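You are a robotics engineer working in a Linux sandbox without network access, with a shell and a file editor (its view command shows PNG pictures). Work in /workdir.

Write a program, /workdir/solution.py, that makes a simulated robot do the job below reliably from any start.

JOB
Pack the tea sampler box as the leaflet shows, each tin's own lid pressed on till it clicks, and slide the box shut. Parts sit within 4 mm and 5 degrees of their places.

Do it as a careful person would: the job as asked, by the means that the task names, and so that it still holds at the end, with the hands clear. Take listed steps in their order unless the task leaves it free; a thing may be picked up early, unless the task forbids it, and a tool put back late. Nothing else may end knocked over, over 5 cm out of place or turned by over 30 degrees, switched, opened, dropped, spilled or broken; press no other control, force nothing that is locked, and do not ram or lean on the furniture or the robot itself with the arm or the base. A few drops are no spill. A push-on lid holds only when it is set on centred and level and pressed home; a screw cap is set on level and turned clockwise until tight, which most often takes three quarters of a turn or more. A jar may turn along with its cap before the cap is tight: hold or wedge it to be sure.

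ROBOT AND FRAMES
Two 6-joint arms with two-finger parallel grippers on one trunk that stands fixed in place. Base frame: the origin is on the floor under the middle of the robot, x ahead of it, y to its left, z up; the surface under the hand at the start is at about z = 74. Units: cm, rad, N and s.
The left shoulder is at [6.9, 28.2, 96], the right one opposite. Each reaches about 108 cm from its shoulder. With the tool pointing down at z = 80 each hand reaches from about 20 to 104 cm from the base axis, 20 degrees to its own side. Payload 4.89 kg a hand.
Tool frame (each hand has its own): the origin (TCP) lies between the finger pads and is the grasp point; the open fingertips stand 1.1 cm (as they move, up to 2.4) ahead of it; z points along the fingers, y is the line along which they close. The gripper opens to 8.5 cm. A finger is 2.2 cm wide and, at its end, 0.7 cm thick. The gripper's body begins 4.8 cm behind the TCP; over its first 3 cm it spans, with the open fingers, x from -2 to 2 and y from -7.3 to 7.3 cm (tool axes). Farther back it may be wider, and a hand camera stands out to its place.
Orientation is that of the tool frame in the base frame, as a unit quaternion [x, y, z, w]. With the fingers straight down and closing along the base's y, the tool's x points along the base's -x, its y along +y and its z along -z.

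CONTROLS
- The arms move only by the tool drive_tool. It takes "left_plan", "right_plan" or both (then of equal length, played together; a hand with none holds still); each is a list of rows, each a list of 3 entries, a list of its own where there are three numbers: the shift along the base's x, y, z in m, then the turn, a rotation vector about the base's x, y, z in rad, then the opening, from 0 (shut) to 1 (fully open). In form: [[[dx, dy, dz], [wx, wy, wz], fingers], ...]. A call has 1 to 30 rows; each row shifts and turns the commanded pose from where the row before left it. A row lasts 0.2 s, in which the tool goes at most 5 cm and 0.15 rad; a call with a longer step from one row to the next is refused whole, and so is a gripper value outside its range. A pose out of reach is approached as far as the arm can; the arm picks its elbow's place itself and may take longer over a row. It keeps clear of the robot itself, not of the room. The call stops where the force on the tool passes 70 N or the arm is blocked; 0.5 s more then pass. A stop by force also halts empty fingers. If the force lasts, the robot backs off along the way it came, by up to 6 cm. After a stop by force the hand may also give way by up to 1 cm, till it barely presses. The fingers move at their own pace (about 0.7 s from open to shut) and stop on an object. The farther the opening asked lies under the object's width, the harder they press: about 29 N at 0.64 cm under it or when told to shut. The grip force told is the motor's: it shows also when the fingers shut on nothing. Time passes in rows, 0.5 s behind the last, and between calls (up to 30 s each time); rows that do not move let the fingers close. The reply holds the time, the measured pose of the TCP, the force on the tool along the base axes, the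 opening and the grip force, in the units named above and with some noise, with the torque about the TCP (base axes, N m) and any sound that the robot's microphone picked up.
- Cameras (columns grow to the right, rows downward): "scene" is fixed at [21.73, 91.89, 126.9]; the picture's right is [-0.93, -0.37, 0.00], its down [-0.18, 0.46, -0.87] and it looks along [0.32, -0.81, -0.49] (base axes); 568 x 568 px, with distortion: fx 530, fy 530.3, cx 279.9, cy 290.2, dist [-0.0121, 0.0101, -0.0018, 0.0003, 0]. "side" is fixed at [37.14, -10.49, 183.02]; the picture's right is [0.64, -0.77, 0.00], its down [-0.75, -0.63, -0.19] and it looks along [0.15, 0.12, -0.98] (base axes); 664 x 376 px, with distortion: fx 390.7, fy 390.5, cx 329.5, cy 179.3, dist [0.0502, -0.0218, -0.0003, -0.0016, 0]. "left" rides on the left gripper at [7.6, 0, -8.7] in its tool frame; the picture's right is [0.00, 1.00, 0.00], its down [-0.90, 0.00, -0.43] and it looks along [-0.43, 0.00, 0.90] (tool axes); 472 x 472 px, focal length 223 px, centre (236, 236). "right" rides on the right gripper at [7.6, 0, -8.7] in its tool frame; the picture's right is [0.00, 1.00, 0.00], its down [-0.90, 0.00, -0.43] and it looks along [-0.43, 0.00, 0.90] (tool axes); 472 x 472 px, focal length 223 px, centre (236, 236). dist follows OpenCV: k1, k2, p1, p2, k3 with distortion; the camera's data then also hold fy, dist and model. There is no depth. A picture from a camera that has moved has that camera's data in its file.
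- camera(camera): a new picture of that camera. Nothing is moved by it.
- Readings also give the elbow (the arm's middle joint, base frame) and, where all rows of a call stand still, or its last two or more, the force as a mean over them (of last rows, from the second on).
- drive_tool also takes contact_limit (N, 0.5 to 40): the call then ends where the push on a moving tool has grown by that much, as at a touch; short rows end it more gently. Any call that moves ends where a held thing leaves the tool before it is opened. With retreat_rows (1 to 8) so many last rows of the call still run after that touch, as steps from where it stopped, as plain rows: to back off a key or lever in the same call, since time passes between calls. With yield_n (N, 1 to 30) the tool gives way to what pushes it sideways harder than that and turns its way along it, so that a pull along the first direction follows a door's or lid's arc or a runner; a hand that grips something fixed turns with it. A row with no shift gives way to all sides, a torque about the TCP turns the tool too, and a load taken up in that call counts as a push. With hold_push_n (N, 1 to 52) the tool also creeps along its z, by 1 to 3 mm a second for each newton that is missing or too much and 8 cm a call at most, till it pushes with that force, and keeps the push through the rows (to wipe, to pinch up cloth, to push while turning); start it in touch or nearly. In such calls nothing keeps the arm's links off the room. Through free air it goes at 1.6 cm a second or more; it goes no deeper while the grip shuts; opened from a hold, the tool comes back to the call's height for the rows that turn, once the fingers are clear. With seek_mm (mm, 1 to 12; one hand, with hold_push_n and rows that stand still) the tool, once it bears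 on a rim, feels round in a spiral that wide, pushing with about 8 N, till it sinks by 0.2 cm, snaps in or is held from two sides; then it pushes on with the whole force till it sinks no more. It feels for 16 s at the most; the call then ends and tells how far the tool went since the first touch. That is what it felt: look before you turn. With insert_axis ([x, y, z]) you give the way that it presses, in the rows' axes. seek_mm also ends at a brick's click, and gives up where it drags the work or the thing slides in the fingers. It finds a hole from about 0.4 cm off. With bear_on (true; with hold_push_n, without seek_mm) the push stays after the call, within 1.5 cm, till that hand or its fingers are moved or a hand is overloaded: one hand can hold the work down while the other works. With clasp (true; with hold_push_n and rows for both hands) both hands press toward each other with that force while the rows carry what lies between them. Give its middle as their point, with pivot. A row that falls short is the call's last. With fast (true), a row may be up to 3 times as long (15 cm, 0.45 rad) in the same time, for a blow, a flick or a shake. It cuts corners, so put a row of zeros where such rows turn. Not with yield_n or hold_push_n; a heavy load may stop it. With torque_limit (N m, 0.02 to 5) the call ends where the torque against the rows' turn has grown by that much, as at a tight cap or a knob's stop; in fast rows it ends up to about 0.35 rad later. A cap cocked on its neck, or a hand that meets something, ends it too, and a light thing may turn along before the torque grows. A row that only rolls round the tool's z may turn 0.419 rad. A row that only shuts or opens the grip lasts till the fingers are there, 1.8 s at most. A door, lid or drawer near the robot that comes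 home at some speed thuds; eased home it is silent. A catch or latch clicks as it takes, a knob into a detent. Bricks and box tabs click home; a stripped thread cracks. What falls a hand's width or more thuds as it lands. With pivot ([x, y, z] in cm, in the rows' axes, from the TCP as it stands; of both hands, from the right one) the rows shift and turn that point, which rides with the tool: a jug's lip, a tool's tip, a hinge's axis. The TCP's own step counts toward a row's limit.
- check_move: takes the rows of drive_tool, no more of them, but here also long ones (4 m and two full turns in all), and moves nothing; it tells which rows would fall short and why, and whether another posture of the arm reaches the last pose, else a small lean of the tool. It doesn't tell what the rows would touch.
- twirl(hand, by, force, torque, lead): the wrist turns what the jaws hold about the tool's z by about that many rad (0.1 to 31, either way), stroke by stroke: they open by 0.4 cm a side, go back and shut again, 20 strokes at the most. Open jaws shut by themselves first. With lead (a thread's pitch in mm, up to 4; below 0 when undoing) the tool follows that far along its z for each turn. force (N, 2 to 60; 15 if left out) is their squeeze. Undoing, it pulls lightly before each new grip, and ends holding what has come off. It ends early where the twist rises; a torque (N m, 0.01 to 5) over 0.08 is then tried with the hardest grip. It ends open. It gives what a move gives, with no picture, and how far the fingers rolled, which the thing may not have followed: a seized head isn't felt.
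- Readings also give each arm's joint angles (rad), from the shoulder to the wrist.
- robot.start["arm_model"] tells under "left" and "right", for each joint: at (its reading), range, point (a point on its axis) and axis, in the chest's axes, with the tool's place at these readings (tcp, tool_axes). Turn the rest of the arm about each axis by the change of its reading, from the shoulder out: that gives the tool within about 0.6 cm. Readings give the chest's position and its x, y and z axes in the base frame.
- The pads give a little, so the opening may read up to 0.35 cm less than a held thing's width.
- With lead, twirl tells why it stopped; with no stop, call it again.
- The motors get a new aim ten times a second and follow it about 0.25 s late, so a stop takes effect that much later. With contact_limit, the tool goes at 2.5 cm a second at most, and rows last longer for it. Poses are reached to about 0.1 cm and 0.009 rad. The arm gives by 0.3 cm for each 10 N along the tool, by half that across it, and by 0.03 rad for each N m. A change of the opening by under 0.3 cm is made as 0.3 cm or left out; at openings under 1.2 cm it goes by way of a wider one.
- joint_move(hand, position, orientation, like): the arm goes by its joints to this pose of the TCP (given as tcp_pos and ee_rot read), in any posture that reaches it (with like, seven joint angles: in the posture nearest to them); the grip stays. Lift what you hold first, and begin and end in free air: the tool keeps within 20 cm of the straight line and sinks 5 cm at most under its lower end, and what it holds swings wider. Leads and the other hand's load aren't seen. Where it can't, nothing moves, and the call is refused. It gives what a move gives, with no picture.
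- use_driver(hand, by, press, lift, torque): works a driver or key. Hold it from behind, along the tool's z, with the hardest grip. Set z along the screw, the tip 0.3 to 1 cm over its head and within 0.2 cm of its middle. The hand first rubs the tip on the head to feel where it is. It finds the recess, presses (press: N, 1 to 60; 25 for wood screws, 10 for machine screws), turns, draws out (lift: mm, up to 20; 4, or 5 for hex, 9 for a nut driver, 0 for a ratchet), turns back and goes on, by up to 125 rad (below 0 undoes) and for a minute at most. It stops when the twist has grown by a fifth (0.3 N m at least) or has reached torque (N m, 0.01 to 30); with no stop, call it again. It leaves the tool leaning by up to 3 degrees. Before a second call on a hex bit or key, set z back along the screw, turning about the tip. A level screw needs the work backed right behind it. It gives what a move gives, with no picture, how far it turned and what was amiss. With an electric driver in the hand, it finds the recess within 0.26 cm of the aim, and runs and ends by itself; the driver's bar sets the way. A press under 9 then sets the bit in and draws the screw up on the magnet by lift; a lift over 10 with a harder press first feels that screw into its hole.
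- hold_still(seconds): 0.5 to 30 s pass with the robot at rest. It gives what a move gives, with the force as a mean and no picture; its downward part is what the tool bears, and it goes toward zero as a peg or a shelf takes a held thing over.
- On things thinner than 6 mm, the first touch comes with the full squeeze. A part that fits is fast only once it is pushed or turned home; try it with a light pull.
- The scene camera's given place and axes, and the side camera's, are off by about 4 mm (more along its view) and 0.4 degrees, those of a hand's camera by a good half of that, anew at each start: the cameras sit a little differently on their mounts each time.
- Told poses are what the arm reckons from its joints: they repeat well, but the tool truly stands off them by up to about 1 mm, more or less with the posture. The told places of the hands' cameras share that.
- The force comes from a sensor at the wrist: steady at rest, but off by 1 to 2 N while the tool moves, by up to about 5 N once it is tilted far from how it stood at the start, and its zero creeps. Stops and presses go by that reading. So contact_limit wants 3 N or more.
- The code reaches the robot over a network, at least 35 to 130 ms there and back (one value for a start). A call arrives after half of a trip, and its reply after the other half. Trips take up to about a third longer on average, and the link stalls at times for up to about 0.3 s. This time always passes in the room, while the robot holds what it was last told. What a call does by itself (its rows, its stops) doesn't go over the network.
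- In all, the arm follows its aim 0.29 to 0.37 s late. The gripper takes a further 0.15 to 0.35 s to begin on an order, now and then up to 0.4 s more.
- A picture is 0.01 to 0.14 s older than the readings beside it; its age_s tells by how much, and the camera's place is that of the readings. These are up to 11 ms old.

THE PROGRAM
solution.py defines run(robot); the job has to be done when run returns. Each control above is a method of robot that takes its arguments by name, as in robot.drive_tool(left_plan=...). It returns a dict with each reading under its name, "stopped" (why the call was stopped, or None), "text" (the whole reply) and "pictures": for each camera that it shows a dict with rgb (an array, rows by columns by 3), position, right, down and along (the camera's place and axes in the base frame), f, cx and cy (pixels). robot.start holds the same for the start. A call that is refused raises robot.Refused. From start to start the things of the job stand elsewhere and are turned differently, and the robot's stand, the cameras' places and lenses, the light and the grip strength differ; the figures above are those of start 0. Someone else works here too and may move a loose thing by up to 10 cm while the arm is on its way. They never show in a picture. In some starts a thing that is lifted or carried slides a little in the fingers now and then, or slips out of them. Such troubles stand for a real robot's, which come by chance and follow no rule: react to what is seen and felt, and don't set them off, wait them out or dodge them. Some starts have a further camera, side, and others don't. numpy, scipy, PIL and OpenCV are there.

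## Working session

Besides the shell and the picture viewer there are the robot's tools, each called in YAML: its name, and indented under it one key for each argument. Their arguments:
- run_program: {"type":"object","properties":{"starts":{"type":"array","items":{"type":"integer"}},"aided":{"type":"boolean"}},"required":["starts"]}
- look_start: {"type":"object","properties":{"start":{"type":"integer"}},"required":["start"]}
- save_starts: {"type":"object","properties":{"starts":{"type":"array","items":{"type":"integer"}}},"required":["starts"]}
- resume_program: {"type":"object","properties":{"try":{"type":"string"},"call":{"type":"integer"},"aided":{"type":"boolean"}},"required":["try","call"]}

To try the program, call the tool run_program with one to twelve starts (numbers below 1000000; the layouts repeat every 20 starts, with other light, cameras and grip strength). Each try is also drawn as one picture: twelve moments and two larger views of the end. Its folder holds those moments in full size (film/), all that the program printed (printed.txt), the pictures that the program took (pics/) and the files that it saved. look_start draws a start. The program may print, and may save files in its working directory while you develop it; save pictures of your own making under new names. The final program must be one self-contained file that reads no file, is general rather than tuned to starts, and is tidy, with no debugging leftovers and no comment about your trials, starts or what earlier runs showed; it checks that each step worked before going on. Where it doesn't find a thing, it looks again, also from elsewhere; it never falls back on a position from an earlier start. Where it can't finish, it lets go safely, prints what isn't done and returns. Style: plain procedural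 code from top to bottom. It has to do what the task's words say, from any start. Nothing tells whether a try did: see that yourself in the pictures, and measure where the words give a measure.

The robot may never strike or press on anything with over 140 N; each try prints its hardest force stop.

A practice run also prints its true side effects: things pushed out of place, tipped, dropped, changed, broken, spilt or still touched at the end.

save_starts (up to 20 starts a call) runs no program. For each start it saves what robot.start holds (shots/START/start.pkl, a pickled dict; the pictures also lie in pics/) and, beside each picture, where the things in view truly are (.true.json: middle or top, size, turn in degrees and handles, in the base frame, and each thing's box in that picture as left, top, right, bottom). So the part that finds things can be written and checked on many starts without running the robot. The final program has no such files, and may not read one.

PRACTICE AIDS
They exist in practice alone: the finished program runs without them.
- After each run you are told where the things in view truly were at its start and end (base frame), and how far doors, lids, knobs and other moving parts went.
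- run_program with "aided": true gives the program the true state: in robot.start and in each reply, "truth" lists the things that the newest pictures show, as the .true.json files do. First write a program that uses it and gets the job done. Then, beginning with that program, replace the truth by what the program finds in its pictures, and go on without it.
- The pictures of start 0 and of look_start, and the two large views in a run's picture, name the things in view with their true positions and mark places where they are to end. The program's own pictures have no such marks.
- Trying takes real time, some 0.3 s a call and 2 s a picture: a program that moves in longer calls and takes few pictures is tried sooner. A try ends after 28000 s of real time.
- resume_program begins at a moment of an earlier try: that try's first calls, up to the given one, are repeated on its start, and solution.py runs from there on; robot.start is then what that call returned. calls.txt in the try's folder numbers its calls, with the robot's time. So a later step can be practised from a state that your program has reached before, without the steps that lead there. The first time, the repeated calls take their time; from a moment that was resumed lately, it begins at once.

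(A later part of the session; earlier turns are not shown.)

```bash
cd /workdir && cat src/g_steps.py src/h_run.py
```

```text
# ---------------------------------------------------------------- putting in

def tool_for(job, grip, x=0.0, y=0.0, height=0.0, yaw=0.0):
    """The tool's pose with the held part above its seat, shifted along the box's axes and turned."""
    return job.box @ frame(x, y, height) @ grip.seat @ frame(yaw=yaw) @ inverse(grip.pose)


def measure_grip(job, grip, view):
    """Notes how the part has slid between the pads, if it has. The fingers hide most of the scoop."""
    thing, believed = PARTS[grip.name].seen, view.tool @ grip.pose
    slides = [inverse(grip.pose) @ frame(x, 0, z, pitch=pitch) @ grip.pose
              for x, z, pitch in product((0, -0.5, 0.5), (0, 0.5), (0, -7, 7))]
    pose, support = fit(job, [view], thing, believed, [0.3, 0.1, 0.3, 0.01, 0.04, 0.002], (5, 3, 1.5))
    if support < 0.8 and grip.name != "scoop":
        slid, better = fit_widely(job, [view], thing, believed, [0.3, 0.1, 0.3, 0.01, 0.06, 0.002], slides)
        if better < 0.45:
            raise Trouble(f"the {grip.name} is not held as it should be")
        pose = slid if better > support + 0.22 else pose
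    x, _, z, _, pitch, _ = twist(believed, pose)
    if abs(x) < 0.3 and abs(z) < 0.33 and abs(pitch) < (0.033 if grip.name in DIVIDERS else 0.4 / thing.blocks.max()):
        pose = fit(job, [view], thing, believed, [0.2, 0, 0, 0, 0, 0], (4, 2.5, 1.5))[0]
    grip.pose = inverse(view.tool) @ pose


def check_kind(job, grip, view):
    """Makes sure by its colour that the held tin or cap is the one meant."""
    seen = tint(job, [view], view.tool @ grip.pose, TIN_HEIGHT - 0.5 if grip.name.endswith("tin") else CAP_HEIGHT)
    misses = {name: mismatch(name, *seen) for name in (grip.name, *job.loose) if name[-3:] == grip.name[-3:]}
    if seen[1] == 1.0 and misses[grip.name] > min(misses.values()) + 0.5:
        raise Trouble(f"what the hand holds is not the {grip.name}")


def present(job, grip):
    """Carries the held part to above its seat and measures it and the box there. Returns whether the box was there."""
    grip.seat = best_seat(job, grip.hand, grip.name, inverse(grip.pose))[0]
    travel(job, grip.hand, tool_for(job, grip, height=CLEAR_HEIGHT - grip.seat[2, 3]))
    rest(job, grip.hand)
    view = take(job, grip.hand)
    measure_grip(job, grip, view)
    if grip.name in COLOURS:
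        check_kind(job, grip, view)
    return refind_box(job, [view], [(view.tool @ grip.pose, PARTS[grip.name].seen)])


def lower(job, grip, aims, height, slack, limit=5.0):
    """Lowers the part to this height above its seat; where it catches, it tries the next of the aims."""
    hand = grip.hand
    for x, y in aims:
        level = tool_pose(job, hand)[2, 3] - tool_for(job, grip)[2, 3]
        if (x, y) != aims[0]:
            feel(job, hand, tool_for(job, grip, x, y, level + 0.25), step=0.2)
        if feel(job, hand, tool_for(job, grip, x, y, height), limit=limit, step=0.3) <= slack:
            return True
        play(job, hand, [raised(job.aim[hand], 0.25)])
    return False


def spiral(step, x=0.0, y=0.0):
    return [(x, y)] + [(x + a, y + b) for a, b, _ in circle(step, 0, 8)[[0, 4, 2, 6, 1, 5, 3, 7], :3]]


def insert_long_divider(job, grip):
    """Its end passes the box's end wall at a distance, then goes down between the ribs."""
    hand = grip.hand
    settle(job, hand, tool_for(job, grip, 0.25, 0, 6.0), 0.08)
    if feel(job, hand, tool_for(job, grip, 0.25, 0, 3.4)):
        return False
    settle(job, hand, tool_for(job, grip, 0, 0, 3.3))
    return lower(job, grip, spiral(0.1), -0.3, 1.2, 6.0)


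def insert_short_divider(job, grip):
    """It passes between the box's rims askew, then turns square and goes down into its slots. If it wedges between the
    walls on the way, it is taken to hang tilted in the fingers, first one way, then the other."""
    hand = grip.hand
    settle(job, hand, tool_for(job, grip, 0, 0, 6.0, 18), 0.08)
    if feel(job, hand, tool_for(job, grip, 0, 0, 4.0, 18)) or feel(job, hand, tool_for(job, grip, 0, 0, 4.0), limit=6.0):
        return False
    settle(job, hand, tool_for(job, grip, 0, 0, 3.9))
    for pitch in (3.0, -6.0, 3.0):
        short = feel(job, hand, tool_for(job, grip, height=2.0), limit=6.0, step=0.3)
        if not short:
            break
        grip.pose = grip.pose @ frame(z=DIVIDER_HEIGHT / 2, pitch=pitch) @ frame(z=-DIVIDER_HEIGHT / 2)
        feel(job, hand, tool_for(job, grip, height=2.0 + short), limit=10.0)
    return lower(job, grip, spiral(0.1), -0.3, 1.2, 6.0) or lower(job, grip, [(0, 0)], -0.3, 1.2, 20.0)


def lowest(job, grip):
    """How near to its seat a tin or cap can be held before the fingertips meet the dividers."""
    tips = apply(tool_for(job, grip), (0, 0, tip_length(grip.width)))[2] - job.box[2, 3]
    return max(0.05, FLOOR + DIVIDER_HEIGHT + 0.15 - tips)


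def insert_tin(job, grip):
    settle(job, grip.hand, tool_for(job, grip, height=RIM - FLOOR + 0.5), 0.08)
    return lower(job, grip, spiral(0.2), lowest(job, grip), 0.8, 4.0)


def insert_cap(job, grip):
    """It passes the box's rim above the middle of its cell, then goes over the neck of its tin."""
    hand = grip.hand
    x, y = np.clip((job.packed[grip.name[:-3] + "tin"] - grip.seat)[:2, 3], -0.25, 0.25)
    settle(job, hand, tool_for(job, grip, x / 2, y / 2, RIM - CAP_SEAT + 0.4), 0.06)
    if feel(job, hand, tool_for(job, grip, x / 2, y / 2, 1.3), tool_for(job, grip, x, y, 1.15), step=0.3):
        return False
    return lower(job, grip, spiral(0.17, x, y), max(0.4, lowest(job, grip)), 0.15, 4.0)


def insert_scoop(job, grip):
    """It goes down a little off its seat, which leaves the finger beside the divider room to open."""
    settle(job, grip.hand, tool_for(job, grip, 0.14, 0.08, 6.0), 0.06)
    return lower(job, grip, [(0.14, 0.08), (0, 0.08), (0.14, 0.25), (0.14, -0.1)], 0.03, 0.8, 4.0)


def awkwardness(job, hand, tool):
    return strain(hand, tool) - leaflet_gap(job, apply(tool, bulk(job, hand)))


def easier_tool(job, hand, tools):
    return min(tools, key=lambda tool: awkwardness(job, hand, tool))


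def look_over(job, hand, name):
    """Measures the part that was just put in, from two sides, and the open tins."""
    part, yaw = PARTS[name], heading(job.aim[hand])
    point = np.r_[apply(job.loose[name], part.middle)[:2], job.table[hand] + 4.5]
    tools = [viewpoint(point, 19 + 4 * (part.kind == "lid"), yaw + turn, 18) for turn in (0, 80, -80)]
    views = [look(job, hand, tool) for tool in (tools[0], easier_tool(job, hand, tools[1:]))]
    refind_box(job, views, [(job.loose[name], part.seen)])
    seat = min(part.seats, key=lambda seat: abs(twist(job.box @ seat, job.loose[name])[5]))
    covers, along = [(job.box, FILLED_BOX)], 0.3 * (name not in DIVIDERS)
    spread = [along, 0.3, 0.1, 0.01, 0.01, 0.03 * (name not in COLOURS)]
    offsets = [frame(along), frame(-along), frame(y=0.4), frame(y=-0.4), frame(z=0.5)]
    pose, support = fit_widely(job, views, part.seen, job.box @ seat, spread, offsets, covers)
    if support < 0.55:
        raise Trouble(f"the {name} is not seen in its place")
    job.loose[name] = pose
    for tin in job.packed:
        if tin.endswith("tin") and tin[:-3] + "cap" not in (name, *job.packed):
            pose, support = fit(job, views, TIN, job.box @ job.packed[tin], [0.3, 0.3, 0, 0, 0, 0], covers=covers)
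            if support > 0.85 and sum(len(edges_in_sight(job, view, TIN, pose, covers)) for view in views) > 50:
                job.packed[tin] = inverse(job.box) @ pose


def in_place(job, name, leniency):
    part = PARTS[name]
    offsets = [inverse(job.box @ seat) @ job.loose[name] for seat in part.seats]
    errors = [(np.hypot(*(apply(offset, part.middle) - part.middle)[:2]), offset[2, 3], tilt_of(offset), yaw_of(offset))
              for offset in offsets]
    return (np.abs(errors) <= leniency * np.array(TOLERANCES[part.kind])).all(1).any()


def press_cap(job, name):
    """Presses a cap with the shut fingers until it clicks, or lies so low that it must have clicked already."""
    hand = job.worker
    home = tool_at(*job.loose[name][:2, 3], job.table[hand] + CAP_SEAT + CAP_HEIGHT + tip_length(0), heading(job.aim[hand]))
    set_fingers(job, hand, 0.0)
    travel(job, hand, raised(home, 1.6))
    high = feel(job, hand, raised(home, -0.5), step=0.25) - 0.5
    job.clicked = False
    for limit in (35.0, 40.0) if -0.3 < high < 0.65 else ():
        feel(job, hand, raised(home, -1.8), limit=limit, step=0.2)
        if job.clicked:
            break
        play(job, hand, [raised(home, 0.4), raised(home, 0.8)])
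        high = feel(job, hand, raised(home, -0.5), step=0.15) - 0.5
    play(job, hand, route(job, hand, [raised(home, 5.0)], 1.5))
    if not job.clicked and not -0.3 < high < 0.07:
        raise Trouble(f"the {name} does not click on")


# ---------------------------------------------------------------- a tin that has fallen into a cell

def lift_lying_tin(job, name, wall):
    """The tin lies with an end towards a wall, whose frame faces inwards. It is pushed up that wall at its other end,
    so that it falls back far enough for a finger; then it is taken by its ends and laid on the table."""
    hand = hand_for(job, job.loose[name])
    turn = min((tool_at(0, 0, 0, yaw) for yaw in (90, -90)), key=lambda turn: awkwardness(job, hand, job.box @ wall @ turn))

    def tool(x, z):
        return job.box @ wall @ frame(x, 0, z + tip_length(job.fingers[hand])) @ turn

    job.fingers[hand] = 0.0
    travel(job, hand, tool(6.2, 8.0))
    feel(job, hand, tool(6.2, 4.6))
    feel(job, hand, tool(4.4, 4.6), tool(4.2, 5.1), tool(4.0, 6.1), limit=10.0, step=0.15)
    move(job, hand, tool(5.8, 6.1), tool(5.8, 9.0), step=0.5)
    follow_box(job, hand)
    job.fingers[hand] = 4.4
    travel(job, hand, tool(3.8, 8.0))
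    feel(job, hand, tool(3.8, 5.4), tool(3.4, 5.4), limit=8.0, step=0.2)
    short, job.loose[name] = feel(job, hand, tool(3.45, 4.3), limit=6.0, step=0.2), job.box @ wall @ frame(1.35, 0, 2.9, pitch=90)
    job.lost.add(name)
    if short < 0.45 and abs(set_fingers(job, hand, TIN_HEIGHT - 0.8) - TIN_HEIGHT) < 0.3:
        play(job, hand, [frame(*(job.box @ wall)[:3, 0] * -0.15) @ job.aim[hand]])
        job.grips[hand] = SimpleNamespace(name=name, hand=hand, width=opening(job, hand), pose=inverse(job.aim[hand]) @ job.loose.pop(name))
    feel(job, hand, raised(job.aim[hand], 5.0), limit=10.0)
    free_hands(job)


def wall_at_lying_tin(job, name):
    """If a tin lies in a cell with an end towards a wall of the box: a frame on that wall, facing inwards."""
    pose = inverse(job.box) @ job.loose[name]
    x, y, z = apply(pose, (0, 0, TIN_HEIGHT / 2))
    if PARTS[name].kind == "tin" and over_box(job, job.loose[name]) and x < SHORT_SEATS[-1] and z < 3.4:
        if abs(pose[1, 2]) > 0.8:
            return frame(x, 5.6 * np.sign(y), 0, -90 * np.sign(y))
        if abs(pose[0, 2]) > 0.8 and x < SHORT_SEATS[0]:
            return frame(-10.9, y)
    return None


# ---------------------------------------------------------------- the sliding lid

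def lid_at(box, nose, height=0.0, dip=0.0):
    """The lid's pose with its nose so far along the box and above the ledge, dipping by so many degrees."""
    return box @ frame(nose, 0, LEDGE + height, pitch=-dip) @ frame(LID_HALF)


def insert_lid(job, grip):
    """One hand slides the lid in, nose first; the other watches how it lies and then backs the box."""
    hand, helper = grip.hand, OTHER[grip.hand]

    def tool(*place):
        return lid_at(job.box, *place) @ inverse(grip.pose)

    travel(job, hand, tool(BOX_END + 1.0, CLEAR_HEIGHT - LEDGE))
    job.fingers[helper], mouth = FULL_OPENING, apply(job.box, (BOX_END, 0, RIM))
    sides = [viewpoint(mouth, 19, yaw_of(job.box) + turn, 25) for turn in (65, -65)]
    views = [look(job, helper, pose) for pose in (easier_tool(job, helper, sides), viewpoint(mouth, 19, yaw_of(job.box), 25))]
    held = tool_pose(job, hand) @ grip.pose
    droops = [frame(11, pitch=pitch, roll=roll) @ frame(-11) for pitch in (0, -2, -4) for roll in (0, -5, 5)]
    lid, support = fit_widely(job, views, SLIDER, held, [0.15, 0.3, 0.3, 0.03, 0.03, 0.01], droops)
    if support < 0.55:
        raise Trouble("the sliding lid is not held as it should be")
    if not refind_box(job, views, [(lid, SLIDER)]):
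        follow_box(job, helper)
        park(job, helper)
        return False
    grip.pose = inverse(tool_pose(job, hand)) @ lid

    job.fingers[helper] = 3.0
    stop = easier_tool(job, helper, [job.box @ tool_at(-BOX_END - 1.15, 0, 5.0, yaw) for yaw in (0, 180)])
    back = frame(*(job.box[:3, 0] * -1.2))
    travel(job, helper, raised(back @ stop, 2.0))
    feel(job, helper, back @ stop, stop, limit=3.0)

    settle(job, hand, tool(BOX_END + 0.6, 0.5, 1.0))
    entered = not (feel(job, hand, tool(11.25, 0.5, 1.0), tool(11.25, -0.1, 1.0), tool(9.5, -0.1, 1.0), limit=8.0, step=0.25)
                   or feel(job, hand, tool(7.0, 0.05), tool(-3.0, 0.05), limit=10.0, step=0.5))
    if entered:
        job.grips[hand] = None
        slack = (set_fingers(job, hand, grip.width + 1.2) - grip.width) / 2
        short = feel(job, hand, tool(LID_SEAT - LID_HALF - slack - 0.9, 0.05), limit=10.0, step=0.4) - 0.9
        job.loose[grip.name] = job.box @ frame(short + LID_SEAT, 0, LEDGE)
        job.box = job.box @ frame(min(short, 0.0))
        play(job, hand, [frame(*(job.box[:3, 0] * slack)) @ job.aim[hand]])
    else:
        level = tool_pose(job, hand)[2, 3] - tool(0.0)[2, 3]
        play(job, hand, route(job, hand, [tool(BOX_END + 1.0, level)], 0.5))
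    move(job, helper, back @ job.aim[helper], step=1.0)
    park(job, helper)
    return entered


def turn_for_lid(job):
    """By how much the box has to be turned for a hand to bring the lid to it past the leaflet."""
    def lid_room(turn):
        lid = lid_at(job.box @ frame(yaw=turn), BOX_END + 1.0)
        tools = [lid @ hold for hand, hold in product(HANDS, PARTS["sliding lid"].holds) if within_reach(hand, lid @ hold)]
        rooms = [leaflet_gap(job, apply(tool, hand_shape(2.0).edges[:, :3])) for tool in tools if tool[0, 3] > WORK_AREA[0] + 4]
        return min(max(rooms, default=0.0), leaflet_gap(job, apply(lid, SLIDER.edges[:, :3])))

    def swing_room(turn):
        others = [(pose, thing) for pose, thing in things(job) if pose is not job.box and not over_box(job, pose)]
        walls = rectangle(-BOX_END, BOX_END, 6.4, 0.2)[:, :3]
        return gap(np.vstack([apply(job.box @ frame(yaw=part), walls) for part in np.linspace(0, turn, 12)]), others)

    if lid_room(0) > 0.6:
        return 0
    turns = [turn for turn in range(-130, 131, 5) if lid_room(turn) > 2.5]
    return min(turns, key=lambda turn: abs(turn) + 100 * max(0.0, 0.7 - swing_room(turn)), default=0)


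def make_room_for_lid(job):
    """Where the lid could not get in, drags the box round its middle by the wall at its open end."""
    for _ in range(4):
        turn = turn_for_lid(job)
        if not turn:
            return
        hand, parts = hand_for(job, job.box @ frame(yaw=turn / 2) @ frame(30.0)), np.linspace(0, turn, abs(turn) // 2 + 2)
        hold = min((tool_at(BOX_END - 0.4, 0, 3.4 + tip_length(0.8), yaw) for yaw in (90, -90)),
                   key=lambda hold: max(strain(hand, job.box @ frame(yaw=part) @ hold) for part in parts))
        job.fingers[hand] = 2.0
        travel(job, hand, raised(job.box @ hold, 3.0))
        if feel(job, hand, job.box @ hold) < 0.5 and set_fingers(job, hand, 0.0) > 0.4:
            play(job, hand, [job.box @ frame(yaw=part) @ hold for part in parts], contact_limit=25.0)
            job.box = job.box @ frame(yaw=wrap(heading(job.aim[hand]) - heading(job.box @ hold)))
        let_go(job, hand, 1.2)
        follow_box(job, hand)


# ---------------------------------------------------------------- the job

INSERTS = {"long": insert_long_divider, "short": insert_short_divider, "tin": insert_tin, "cap": insert_cap,
           "scoop": insert_scoop, "lid": insert_lid}


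def put_in(job, grip):
    kind = PARTS[grip.name].kind
    for _ in range(4):
        if kind != "lid" and not present(job, grip):
            follow_box(job, grip.hand)
        elif INSERTS[kind](job, grip):
            let_go(job, grip.hand, RELEASES[kind])
            look_over(job, grip.hand, grip.name)
            return
    raise Trouble(f"the {grip.name} does not go in")


def pack(job, name):
    """Brings one part to its seat. If it slips, is moved or ends up askew, it is looked for and taken again."""
    for count in range(12):
        if name in job.lost:
            relocate(job, name)
        try:
            if in_place(job, name, 1.0 if count < 3 else 1.33):
                if PARTS[name].kind == "cap":
                    press_cap(job, name)
                job.packed[name] = inverse(job.box) @ job.loose.pop(name)
                return
            if (wall := wall_at_lying_tin(job, name)) is not None:
                lift_lying_tin(job, name, wall)
            elif grip := fetch(job, name):
                put_in(job, grip)
        except Trouble as trouble:
            print(f"Trying again: {trouble}.")
            job.lost.add(name)
            attempt(job, free_hands)
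    raise Trouble(f"cannot pack the {name}")


def attempt(job, step, *details):
    """Does a step whose failure must not end the job."""
    try:
        step(job, *details)
    except (Trouble, job.robot.Refused) as trouble:
        print(f"Going on although {trouble}.")


def begin(robot):
    job = SimpleNamespace(robot=robot, now=robot.start, clicked=False, box=None, rack=None, leaflet=None, ground=None, grey={},
                          table=dict.fromkeys(HANDS, 74.0), fingers=dict.fromkeys(HANDS, FULL_OPENING),
                          grips=dict.fromkeys(HANDS), worker=HANDS[1], misses={hand: [] for hand in HANDS}, drags=[],
                          loose=dict.fromkeys(ORDER), lost=set(ORDER), packed={})
    job.aim = {hand: tool_pose(job, hand) for hand in HANDS}
    job.told_mount = {hand: inverse(job.aim[hand]) @ camera_pose(robot.start["pictures"][hand]) for hand in HANDS}
    job.mount = dict(job.told_mount)
    return job


def run(robot):
    job = begin(robot)
    try:
        survey(job, [0.0, -6.0, 5.0])
        mark_out_table(job)
        for hand in HANDS:
            calibrate(job, hand)
        for name in ORDER:
            if name in (ORDER[0], ORDER[-1]):
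                make_room_for_lid(job)
            pack(job, name)
    except Exception as trouble:
        print(f"Giving up: {trouble}.")
        attempt(job, free_hands)
    for hand in HANDS:
        attempt(job, park, hand)
    missing = [name for name in ORDER if name not in job.packed]
    print("Not packed: " + ", ".join(missing) + "." if missing else "The box is packed and shut.")
```

```bash
cd /workdir && cat src/e_search.py
```

```text
# ---------------------------------------------------------------- finding things

def clear_at(job, view, at):
    """1 for the pixels (a 2-d array of them) that lie in the picture and clear of the fingers."""
    coarse = np.stack(np.meshgrid(*[np.arange(0, len(view.rgb), 4.0)] * 2), -1)
    rays = np.dstack([(coarse - view.centre) / view.f, np.ones(coarse.shape[:2])])
    clear = in_sight(job, view, apply(eye(job, view), 30 * rays.reshape(-1, 3))).reshape(coarse.shape[:2])
    return cv2.remap(np.uint8(clear), at[..., 0] / 4, at[..., 1] / 4, cv2.INTER_NEAREST)


def from_above(job, view, xs, ys, z):
    """The picture laid onto a level grid at height z, and where on it the view is clear."""
    camera = eye(job, view)
    points = apply(inverse(camera), np.stack(np.broadcast_arrays(xs[:, None], ys[None, :], z), -1))
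    at = pixels(view, points).astype(np.float32)
    blur = 0.4 * view.f * (xs[1] - xs[0]) / (camera[2, 3] - z)
    return sample(cv2.GaussianBlur(view.rgb, (0, 0), blur), at), clear_at(job, view, at)


def edge_map(job, views, xs, ys, z):
    """The edges at height z on which the views agree, as complex numbers with twice the edge's direction."""
    total, count = 0, 0
    for view in views:
        image, clear = from_above(job, view, xs, ys, z)
        along_x, along_y = np.gradient(image, axis=(0, 1))
        field = -((along_x + 1j * along_y) ** 2).sum(2)
        total, count = total + clear * field / (np.abs(field) + 60), count + clear
    return gaussian_filter(total / (count + 0.2), 1.0).astype(np.complex64)


def search(job, views, thing, area, count, turn=360.0):
    """The likeliest poses of a thing that stands on the table within an area (x0, x1, y0, y1), with their scores."""
    table = job.table[views[0].hand]
    edges = thing.edges[(np.abs(thing.edges[:, 5]) < 0.5) & (thing.edges[:, 2] > 0.2) & (thing.edges[:, 6] != THIN_LINE)]
    edges = edges[::1 + len(edges) // 120]
    places, ways, levels = edges[:, 0] + 1j * edges[:, 1], edges[:, 3] + 1j * edges[:, 4], np.round(2 * edges[:, 2]) / 2
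    pad = int(4 * np.abs(places).max()) + 2
    xs, ys = (np.arange(low - pad / 4, high + pad / 4, 0.25) for low, high in (area[:2], area[2:]))
    maps = {level: edge_map(job, views, xs, ys, table + edges[levels == level, 2].mean()) for level in set(levels)}
    yaws = np.linspace(0, turn, max(1, int(np.radians(turn) * pad / 3)), endpoint=False)
    scores = []
    for spin in np.exp(1j * np.radians(yaws)):
        cells = np.round(4 * np.c_[(spin * places).real, (spin * places).imag]).astype(int)
        scores.append(sum((maps[level][pad + i:i - pad:2, pad + j:j - pad:2] * np.complex64(np.conj(spin * way) ** 2)).real
                          for (i, j), way, level in zip(cells, ways, levels)) / len(edges))
    scores = np.array(scores)
    peaks = np.argwhere((scores == maximum_filter(scores, (7, 9, 9), mode=("wrap", "nearest", "nearest"))) & (scores > 0.05))
    peaks = sorted(peaks, key=lambda peak: -scores[tuple(peak)])[:count]
    return [(frame(xs[pad + 2 * i], ys[pad + 2 * j], table, yaws[k]), scores[k, i, j]) for k, i, j in peaks]


def best_fit(job, views, thing, area, turn=360.0):
    """The pose of a thing within an area, and how sure it is (0 to 1)."""
    best = None, 0.0
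    for pose, score in search(job, views, thing, area, 3, turn):
        pose, support = fit(job, views, thing, pose, [0.5, 0.5, 0, 0, 0, 0.05 * (turn > 0)])
        best = max(best, (pose, (score + support) / 2), key=itemgetter(1))
    return best


def around(pose, reach):
    x, y = pose[:2, 3]
    return x - reach, x + reach, y - reach, y + reach


def colours_at(job, view, points):
    points = points[in_sight(job, view, points)]
    return sample(view.rgb, pixels(view, apply(inverse(eye(job, view)), points))[None])[0] if len(points) else points


def tint(job, views, pose, z):
    """The colour on top of a round thing in the view with the least glare, and the share of it that glare leaves."""
    points = apply(pose, np.vstack([circle(radius, z, 12)[:, :3] for radius in (0.6, 1.0, 1.4)]))
    seen = [colours_at(job, view, points) / job.grey[view.hand] for view in views]
    colours = [np.median(colours, 0) for colours in seen if len(colours) > 0.6 * len(points)] or [np.ones(3)]
    colour = min(colours, key=min) + 0.03
    return np.log(colour[[0, 2]] / colour[1]), min(1.0, (0.62 / colour.min()) ** 2)


def mismatch(name, colour, strength):
    """How far a colour is from that of the named tin or cap; another one's is about 1 away."""
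    return np.linalg.norm(colour - strength * np.array(COLOURS[name])) / (0.25 if name.endswith("tin") else 0.9)


def over_box(job, pose):
    x, y, _ = np.abs(apply(inverse(job.box), pose[:3, 3]))
    return x < 12.5 and y < 7.5


def find_round_things(job, views, names):
    """Shares out the round things in the views among the named tins and caps."""
    spots = []
    for kind, thing, z in (("tin", TIN, TIN_HEIGHT - 0.5), ("cap", CAP, CAP_HEIGHT)):
        for pose, score in search(job, views, thing, WORK_AREA, 40, 0.0):
            if score > 0.33 and not over_box(job, pose):
                spot = next((spot for spot in spots if any(apart(pose, seen[0]) < 3.5 for seen in spot.values())), None)
                if spot is None:
                    spots.append(spot := {})
                spot.setdefault(kind, (pose, score, *tint(job, views, pose, z)))
    costs = np.zeros((len(names), len(spots) + len(names)))
    for row, name in enumerate(names):
        for column, spot in enumerate(spots):
            if name[-3:] in spot:
                _, score, colour, strength = spot[name[-3:]]
                least = 0.25 if name.endswith("tin") else 0.42
                costs[row, column] = min(0.0, least - score + 0.4 * mismatch(name, colour, strength) ** 2)
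    return {names[row]: spots[column][names[row][-3:]][0]
            for row, column in zip(*linear_sum_assignment(costs)) if costs[row, column] < 0}


def find_loose_things(job, views):
    """Updates the places of the loose parts that stand upright on the table or in the rack. Returns their names."""
    found = find_round_things(job, views, [name for name in job.loose if name in COLOURS])
    racked = [name for name in DIVIDERS if name in job.loose and (job.rack is None or name not in job.lost)]
    if racked:
        rack, sure = best_fit(job, views, rack_shape(racked), WORK_AREA if job.rack is None else around(job.rack, 12))
        if sure > 0.5:
            job.rack = rack
            found.update({name: rack @ rack_place(name) for name in racked})
    for name in {"scoop", "sliding lid"} & set(job.loose):
        pose, sure = best_fit(job, views, PARTS[name].seen, WORK_AREA)
        if sure > 0.5 and not over_box(job, pose):
            found[name] = pose
    job.loose.update(found)
    return set(found)


def find_box(job, views, area):
    """Once parts hide the marks on its floor, the box's ends are told apart by how it stood before."""
    pose, sure = best_fit(job, views, EMPTY_BOX if job.box is None else FILLED_BOX, area)
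    if sure > 0.5:
        turned = job.box is not None and abs(wrap(yaw_of(pose) - yaw_of(job.box))) > 90
        job.box = pose @ frame(yaw=180.0 * turned)
    return sure > 0.5


def find_leaflet(job, views):
    """It leans back behind the box. Its foot is found first, then its sides."""
    foot, sure = best_fit(job, views, LEAFLET, (job.box[0, 3], WORK_AREA[1], -45, 45))
    if sure > 0.5:
        foot = foot @ frame(yaw=180.0 * (foot[0, 0] < 0))
        job.leaflet = fit_widely(job, views, LEAFLET, foot, [0.5, 0.5, 0, 0, 0, 0.02], [frame(y=y) for y in range(-7, 8)])[0]


def overview(job, hand, shift):
    """Pictures of this hand's half of the table."""
    park(job, OTHER[hand])
    job.fingers[hand] = FULL_OPENING
    return [look(job, hand, tool_at(x + shift, SIDE[hand] * (y - shift), job.table[hand] + 35.0))
            for x, y in ((78, 24), (64, 33), (50, 20), (37, 32))]


def table_colour(job, views):
    points = np.array([(x, y, job.table[views[0].hand]) for x in range(45, 75, 2) for y in range(-35, 36, 2)])
    return np.median(np.vstack([colours_at(job, view, points) for view in views]), 0)


def survey(job, shifts):
    """Finds the box, the leaflet and the loose parts, looking again from elsewhere while one is missing."""
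    views = []
    for shift in shifts:
        for hand in HANDS:
            own = overview(job, hand, shift)
            if hand not in job.grey:
                calibrate_on_fingers(job, hand, own)
                job.grey[hand] = table_colour(job, own)
            views += own
        if not find_box(job, views, WORK_AREA):
            continue
        if job.leaflet is None:
            find_leaflet(job, views)
        job.lost = set(job.loose) - find_loose_things(job, views)
        if not job.lost:
            break
    if job.box is None:
        raise Trouble("cannot find the box")


def mark_out_table(job):
    points = [apply(pose, corners_of(thing)) for pose, thing in things(job) if pose is not job.leaflet]
    points += [] if job.leaflet is None else [apply(job.leaflet, LEAFLET.edges[:, :3])]
    job.ground = ConvexHull(np.vstack(points)[:, :2]).equations


def calibrate(job, hand):
    park(job, OTHER[hand])
    centre = apply(job.box, (0, 0, 3.0))
    for turn in (0, 30):
        views = [look(job, hand, viewpoint(centre, height, yaw + turn)) for height, yaw in ((36, 0), (24, 80), (24, -80), (22, 0))]
        if find_box(job, views[:1], around(job.box, 12)) and calibrate_on_box(job, hand, views) > 0.7:
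            return
        centre = apply(job.box, (0, 0, 3.0))
    raise Trouble("cannot measure the box")


def refind_box(job, views, covers=()):
    """Follows the small shifts of the box, as this hand reckons its place. Returns whether it is still there."""
    box = raised(job.box, job.table[views[0].hand] - job.box[2, 3])
    offsets = [frame(x, y) for x, y in ((0.6, 0), (-0.6, 0), (0, 0.6), (0, -0.6))]
    box, support = fit_widely(job, views, FILLED_BOX, box, [0.5, 0.5, 0, 0, 0, 0.03], offsets, covers)
    if support > 0.55:
        job.box = box
    return support > 0.55


def follow_box(job, hand):
    """Looks from higher up for the box when it has been moved."""
    views = [look(job, hand, viewpoint(apply(job.box, (0, 0, RIM)), height, heading(job.aim[hand]))) for height in (24, 32)]
    if not (find_box(job, views, around(job.box, 12)) and refind_box(job, views)):
        raise Trouble("the box is not where it was")


# ---------------------------------------------------------------- finding a part that lies askew

VOXEL = 0.25


def paint_in(job, view, name):
    """How much each pixel has a colour of this part: a tin's or cap's paint or tea, or else light wood."""
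    colours = view.rgb / job.grey[view.hand] + 0.03
    hues = np.log(colours[..., ::2] / colours[..., 1:2]) @ (1, 1j)

    def likeness(colour, spread):
        ratios = hues / complex(*colour)
        return np.float32(np.clip(1.3 * ratios.real, 0, 1) * np.exp(-(np.angle(ratios) / spread) ** 2))

    if name in COLOURS:
        return np.maximum(likeness(COLOURS[name], 0.5), likeness(COLOURS[name[:-3] + "cap"], 0.5))
    if name == "sliding lid":
        return likeness(DARK_WOOD, 0.6)
    return likeness(LIGHT_WOOD, 0.25) * np.float32(np.clip(5 * colours[..., 1] - 1, 0, 1))


def edge_field(job, views, corner, size, known):
    """For each cell of a block of space, a matrix M such that d M d tells how well the views agree on an edge along d,
    and how well they agree on the part's paint. Cells on known things are left empty, cells inside speak against edges."""
    points = corner + VOXEL * np.indices(size, np.float32).reshape(3, -1).T
    field, paint, count = np.zeros((len(points), 3, 3), np.float32), 0.0, 0.5
    for view in views:
        camera = eye(job, view)
        local = apply(inverse(camera), points).astype(np.float32)
        at = pixels(view, local).astype(np.float32).reshape(size[0], -1, 2)
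        along_y, along_x = np.gradient(cv2.GaussianBlur(view.rgb, (0, 0), 0.6), axis=(0, 1))
        doubled = ((along_x + 1j * along_y) ** 2).sum(2)
        doubled /= np.abs(doubled) + 30
        doubled = (sample(np.float32(doubled.real), at) + 1j * sample(np.float32(doubled.imag), at)).ravel()
        cos, sin, clear = np.cos(np.angle(doubled) / 2), np.sin(np.angle(doubled) / 2), clear_at(job, view, at).ravel()
        normal = unit(np.c_[cos, sin, -(cos * local[:, 0] + sin * local[:, 1]) / local[:, 2]])
        for sign, vectors in ((1, np.cross(normal, unit(local))), (-1, normal)):
            vectors = np.float32(vectors @ camera[:3, :3].T * np.sqrt(np.abs(doubled) * clear)[:, None])
            field += sign * vectors[:, :, None] * vectors[:, None, :]
        paint = paint + clear * sample(view.paint, at).ravel()
        count = count + clear
    field, paint = field / np.float32(np.maximum(count, 3))[:, None, None], paint / np.maximum(count, 3)
    for (margin, value), (pose, thing) in product(((0.25, 0.0), (-0.15, -0.5)), known):
        local = apply(inverse(pose), points)
        near = np.flatnonzero(((local > corners_of(thing).min(0) - 0.3) & (local < corners_of(thing).max(0) + 0.3)).all(1))
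        for block in thing.blocks:
            inside = near[((local[near] > block[0::2] - margin) & (local[near] < block[1::2] + margin)).all(1)]
            field[inside], paint[inside] = value * np.eye(3), 0.0
    return SimpleNamespace(corner=corner, edges=field.reshape(*size, 3, 3), paint=paint.reshape(size))


def pose_scores(field, edges, marks, turns, places):
    """How well the field bears out edges and marks of paint, for many poses at once. The upper ones count most."""
    scores = []
    for first in range(0, len(turns), 5000):
        turned = np.float32(turns[first:first + 5000].as_matrix()).transpose(0, 2, 1)
        points, ways = np.float32(np.vstack([edges[:, :3], marks[:, :3]])) @ turned, np.float32(edges[:, 3:6]) @ turned
        cells = np.round((points + places[first:first + 5000, None] - field.corner) / VOXEL).astype(int)
        inside = ((cells >= 0) & (cells < field.paint.shape)).all(2)
        on_edges, on_marks = np.split((cells * inside[..., None]).transpose(2, 0, 1), [len(edges)], axis=2)
        values = np.hstack([np.einsum("pei,peij,pej->pe", ways, field.edges[tuple(on_edges)], ways),
                            (field.paint[tuple(on_marks)] - 0.3) * marks[:, 3]])
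        scores.append((values * inside * np.clip(1 + points[..., 2] / 2, 0.2, 1.5) - (cells[..., 2] < -2)).mean(1))
    return np.concatenate(scores)


def spread_out(places, scores, size, each):
    """The indices of the best few in each cube of this size, the best first."""
    order = np.argsort(-scores)
    _, cubes = np.unique(np.floor(places[order] / size) @ (1e6, 1e3, 1), return_inverse=True)
    by_cube = np.argsort(cubes, kind="stable")
    ranks = np.arange(len(order)) - np.searchsorted(cubes[by_cube], cubes[by_cube])
    return order[np.sort(by_cube[ranks < each])]


def likely_poses(field, part, count):
    """Lays the part's edges at random onto the strongest edges in the field, then improves the best of those poses."""
    chance = np.random.default_rng(0)
    edges = part.whole.edges[chance.permutation(len(part.whole.edges))[:70]] - [*part.middle, 0, 0, 0, 0]
    marks = PAINT[part.kind] - [*part.middle, 0]
    cells = np.argwhere(((field.edges ** 2).sum((3, 4)) > 0.05) & (field.paint > 0))
    if len(cells) < 30:
        return []
    strengths, ways = np.linalg.eigh(field.edges[tuple(cells.T)])
    promise = strengths[:, 2] * np.minimum(gaussian_filter(field.paint, 4)[tuple(cells.T)], 0.25)
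    seeds = chance.choice(spread_out(cells, promise, 8, 40)[:2500], 200000)
    own, seen = edges[chance.integers(len(edges), size=len(seeds))], ways[seeds, :, 2]
    turns = (Rotation.from_rotvec(seen * chance.uniform(-np.pi, np.pi, (len(seeds), 1)))
             * Rotation.from_rotvec(np.pi * unit(own[:, 3:6] + seen * chance.choice((-1, 1), (len(seeds), 1)))))
    places = field.corner + VOXEL * cells[seeds] - turns.apply(own[:, :3])
    best = spread_out(places, pose_scores(field, edges, marks, turns, places), 1.0, 8)[:600]
    turns, places, size = turns[best], places[best], np.abs(edges[:, :3]).max()
    scores = pose_scores(field, edges, marks, turns, places)
    for scatter in np.linspace(0.3, 0.04, 150):
        tried_turns = Rotation.from_rotvec(chance.normal(0, scatter / size, places.shape)) * turns
        tried_places = places + chance.normal(0, 0.7 * scatter, places.shape)
        tried = pose_scores(field, edges, marks, tried_turns, tried_places)
        better = tried > scores
        turns = Rotation.from_quat(np.where(better[:, None], tried_turns.as_quat(), turns.as_quat()))
        places[better], scores[better] = tried_places[better], tried[better]
    return [nudge(np.r_[places[index], turns[index].as_rotvec()]) for index in spread_out(places, scores, 1.0, 1)[:count]]


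def paint_share(job, views, name, pose, covers):
    """How much of a part at this pose shows its colour where it should."""
    marks = PAINT[PARTS[name].kind]
    points, found = apply(pose, marks[marks[:, 3] > 0, :3]), [np.zeros(5)]
    for view in views:
        seen = in_sight(job, view, points, [(pose, PARTS[name].whole), *covers])
        found.append(sample(view.paint, pixels(view, apply(inverse(eye(job, view)), points))[None])[0][seen])
    return np.concatenate(found).mean()


def laid_flat(name, pose, level):
    """The nearest pose in which the part rests on a level surface, and which of its axes then points up."""
    part, up = PARTS[name], pose[2, :3]
    pose = pose @ frame(yaw=np.degrees(np.arctan2(up[1], up[0])) * (name in COLOURS))
    axis = np.abs(pose[2, :3]).argmax()
    upright, middle = pose[:3, axis] * np.sign(pose[2, axis]), apply(pose, part.middle)
    pose = nudge([0, 0, 0, *np.pi * unit(upright + (0, 0, 1))]) @ nudge([0, 0, 0, *np.pi * upright]) @ pose
    shift = middle - apply(pose, part.middle)
    return frame(*shift[:2], level - apply(pose, corners_of(part.seen))[:, 2].min()) @ pose, np.eye(3)[axis]


def weigh(job, views, name, pose, known, up=None):
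    """Fits a part near a pose, freely or as resting with its axis up. Returns how believable the result is, and its pose.
    It should show its edges and its paint, and neither hover nor reach into other things."""
    part, table = PARTS[name], job.table[views[0].hand]
    spread = [0.3, 0.3, 0.3, 0.1, 0.1, 0.1] if up is None else np.r_[0.3 - 0.27 * up, 0.003 + 0.1 * up]
    pose, support = fit(job, views, part.whole, pose, spread, (3, 2, 1.5), known)
    seen = np.mean([len(edges_in_sight(job, view, part.whole, pose, known)) for view in views]) / len(part.whole.edges)
    paint = paint_share(job, views, name, pose, known)
    points = apply(pose, np.vstack([part.whole.edges[:, :3], part.middle]))
    neighbour = gap(points, known)
    room = min(neighbour, points[:, 2].min() - table)
    sunk = np.mean(gaps(0.7 * points + 0.3 * points[-1], known) < 0.05)
    doubt = max(0.0, abs(room) - 0.3) / 2 + (up is None) * (0.02 + 0.06 * (neighbour > 0.4))
    doubt += 3 * max(0.0, 0.12 - paint) + max(0.0, sunk - 0.3)
    return 2 * (support - 0.5) * seen + min(paint, 0.5) / 2 - doubt, pose


def find_askew(job, views, name, place):
    """How believable the best pose is for a part that lies anyhow near a place, and that pose."""
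    part, table = PARTS[name], job.table[views[0].hand]
    known = [(pose, thing) for pose, thing in things(job, name) if apart(pose, place) < 36]
    for view in views:
        view.paint = paint_in(job, view, name)
    field = edge_field(job, views, np.array([place[0, 3] - 14, place[1, 3] - 14, table + 0.3]), (112, 112, 44), known)
    poses = [middle @ frame(*-part.middle) for middle in likely_poses(field, part, 20)]
    poses += [pose for pose, _ in search(job, views, part.seen, around(place, 12), 4, 360.0 * (name not in COLOURS))]
    poses += [job.box @ seat for seat in part.seats[:1] if over_box(job, place)]
    trials = [weigh(job, views, name, pose, known) for pose in poses]
    flips = [frame(*part.middle, pitch=pitch, roll=roll) @ frame(*-part.middle)
             for pitch in (0, 180) for roll in (0, 180)[:1 if name in COLOURS else 2]]
    for (_, pose), flip in product(sorted(trials, key=itemgetter(0))[-4:], flips):
        trials.append(weigh(job, views, name, pose @ flip, known))
        pose, up = laid_flat(name, trials[-1][1], table + FLOOR * over_box(job, pose))
        trials.append(weigh(job, views, name, pose, known, up))
    return max(trials, key=itemgetter(0), default=(0.0, None))


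def look_around(job, place):
    """Close views of a place from all sides, steep and slanting by turns."""
    hand = hand_for(job, place)
    point, job.fingers[hand] = (*place[:2, 3], job.table[hand] + 2), FULL_OPENING
    ahead = -wrist_angle(hand, tool_at(*point))
    tools = [viewpoint(point, height, ahead + turn, slant)
             for turn, (height, slant) in zip(np.linspace(-150, 150, 8), cycle([(23, 14), (19, 32)]))]
    return [look(job, hand, tool) for tool in tools if leaflet_gap(job, apply(tool, bulk(job, hand))) > 2]


def relocate(job, name):
    """Looks over the whole table, then closely wherever the part may be."""
    last = job.loose[name]
    survey(job, [0.0])
    grid = np.array(list(product(range(WORK_AREA[0] + 14, WORK_AREA[1], 18), range(WORK_AREA[2] + 12, WORK_AREA[3], 18))))
    places = [frame(x, y) for x, y in grid[inland(job, grid) > -12]]
    places.sort(key=lambda place: apart(place, job.box if last is None else last))
    best = 0.0, None
    for count, place in enumerate([job.loose[name]] * (name not in job.lost) + [last] * (last is not None) + places):
        views = look_around(job, place)
        if len(views) >= 3:
            refind_box(job, views)
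            best = max(best, find_askew(job, views, name, place), key=itemgetter(0))
        if best[0] > max(0.25, 0.36 - 0.04 * count):
            break
    if best[0] < 0.25:
        raise Trouble(f"cannot find the {name}")
    job.loose[name] = best[1]
    job.lost.discard(name)
```

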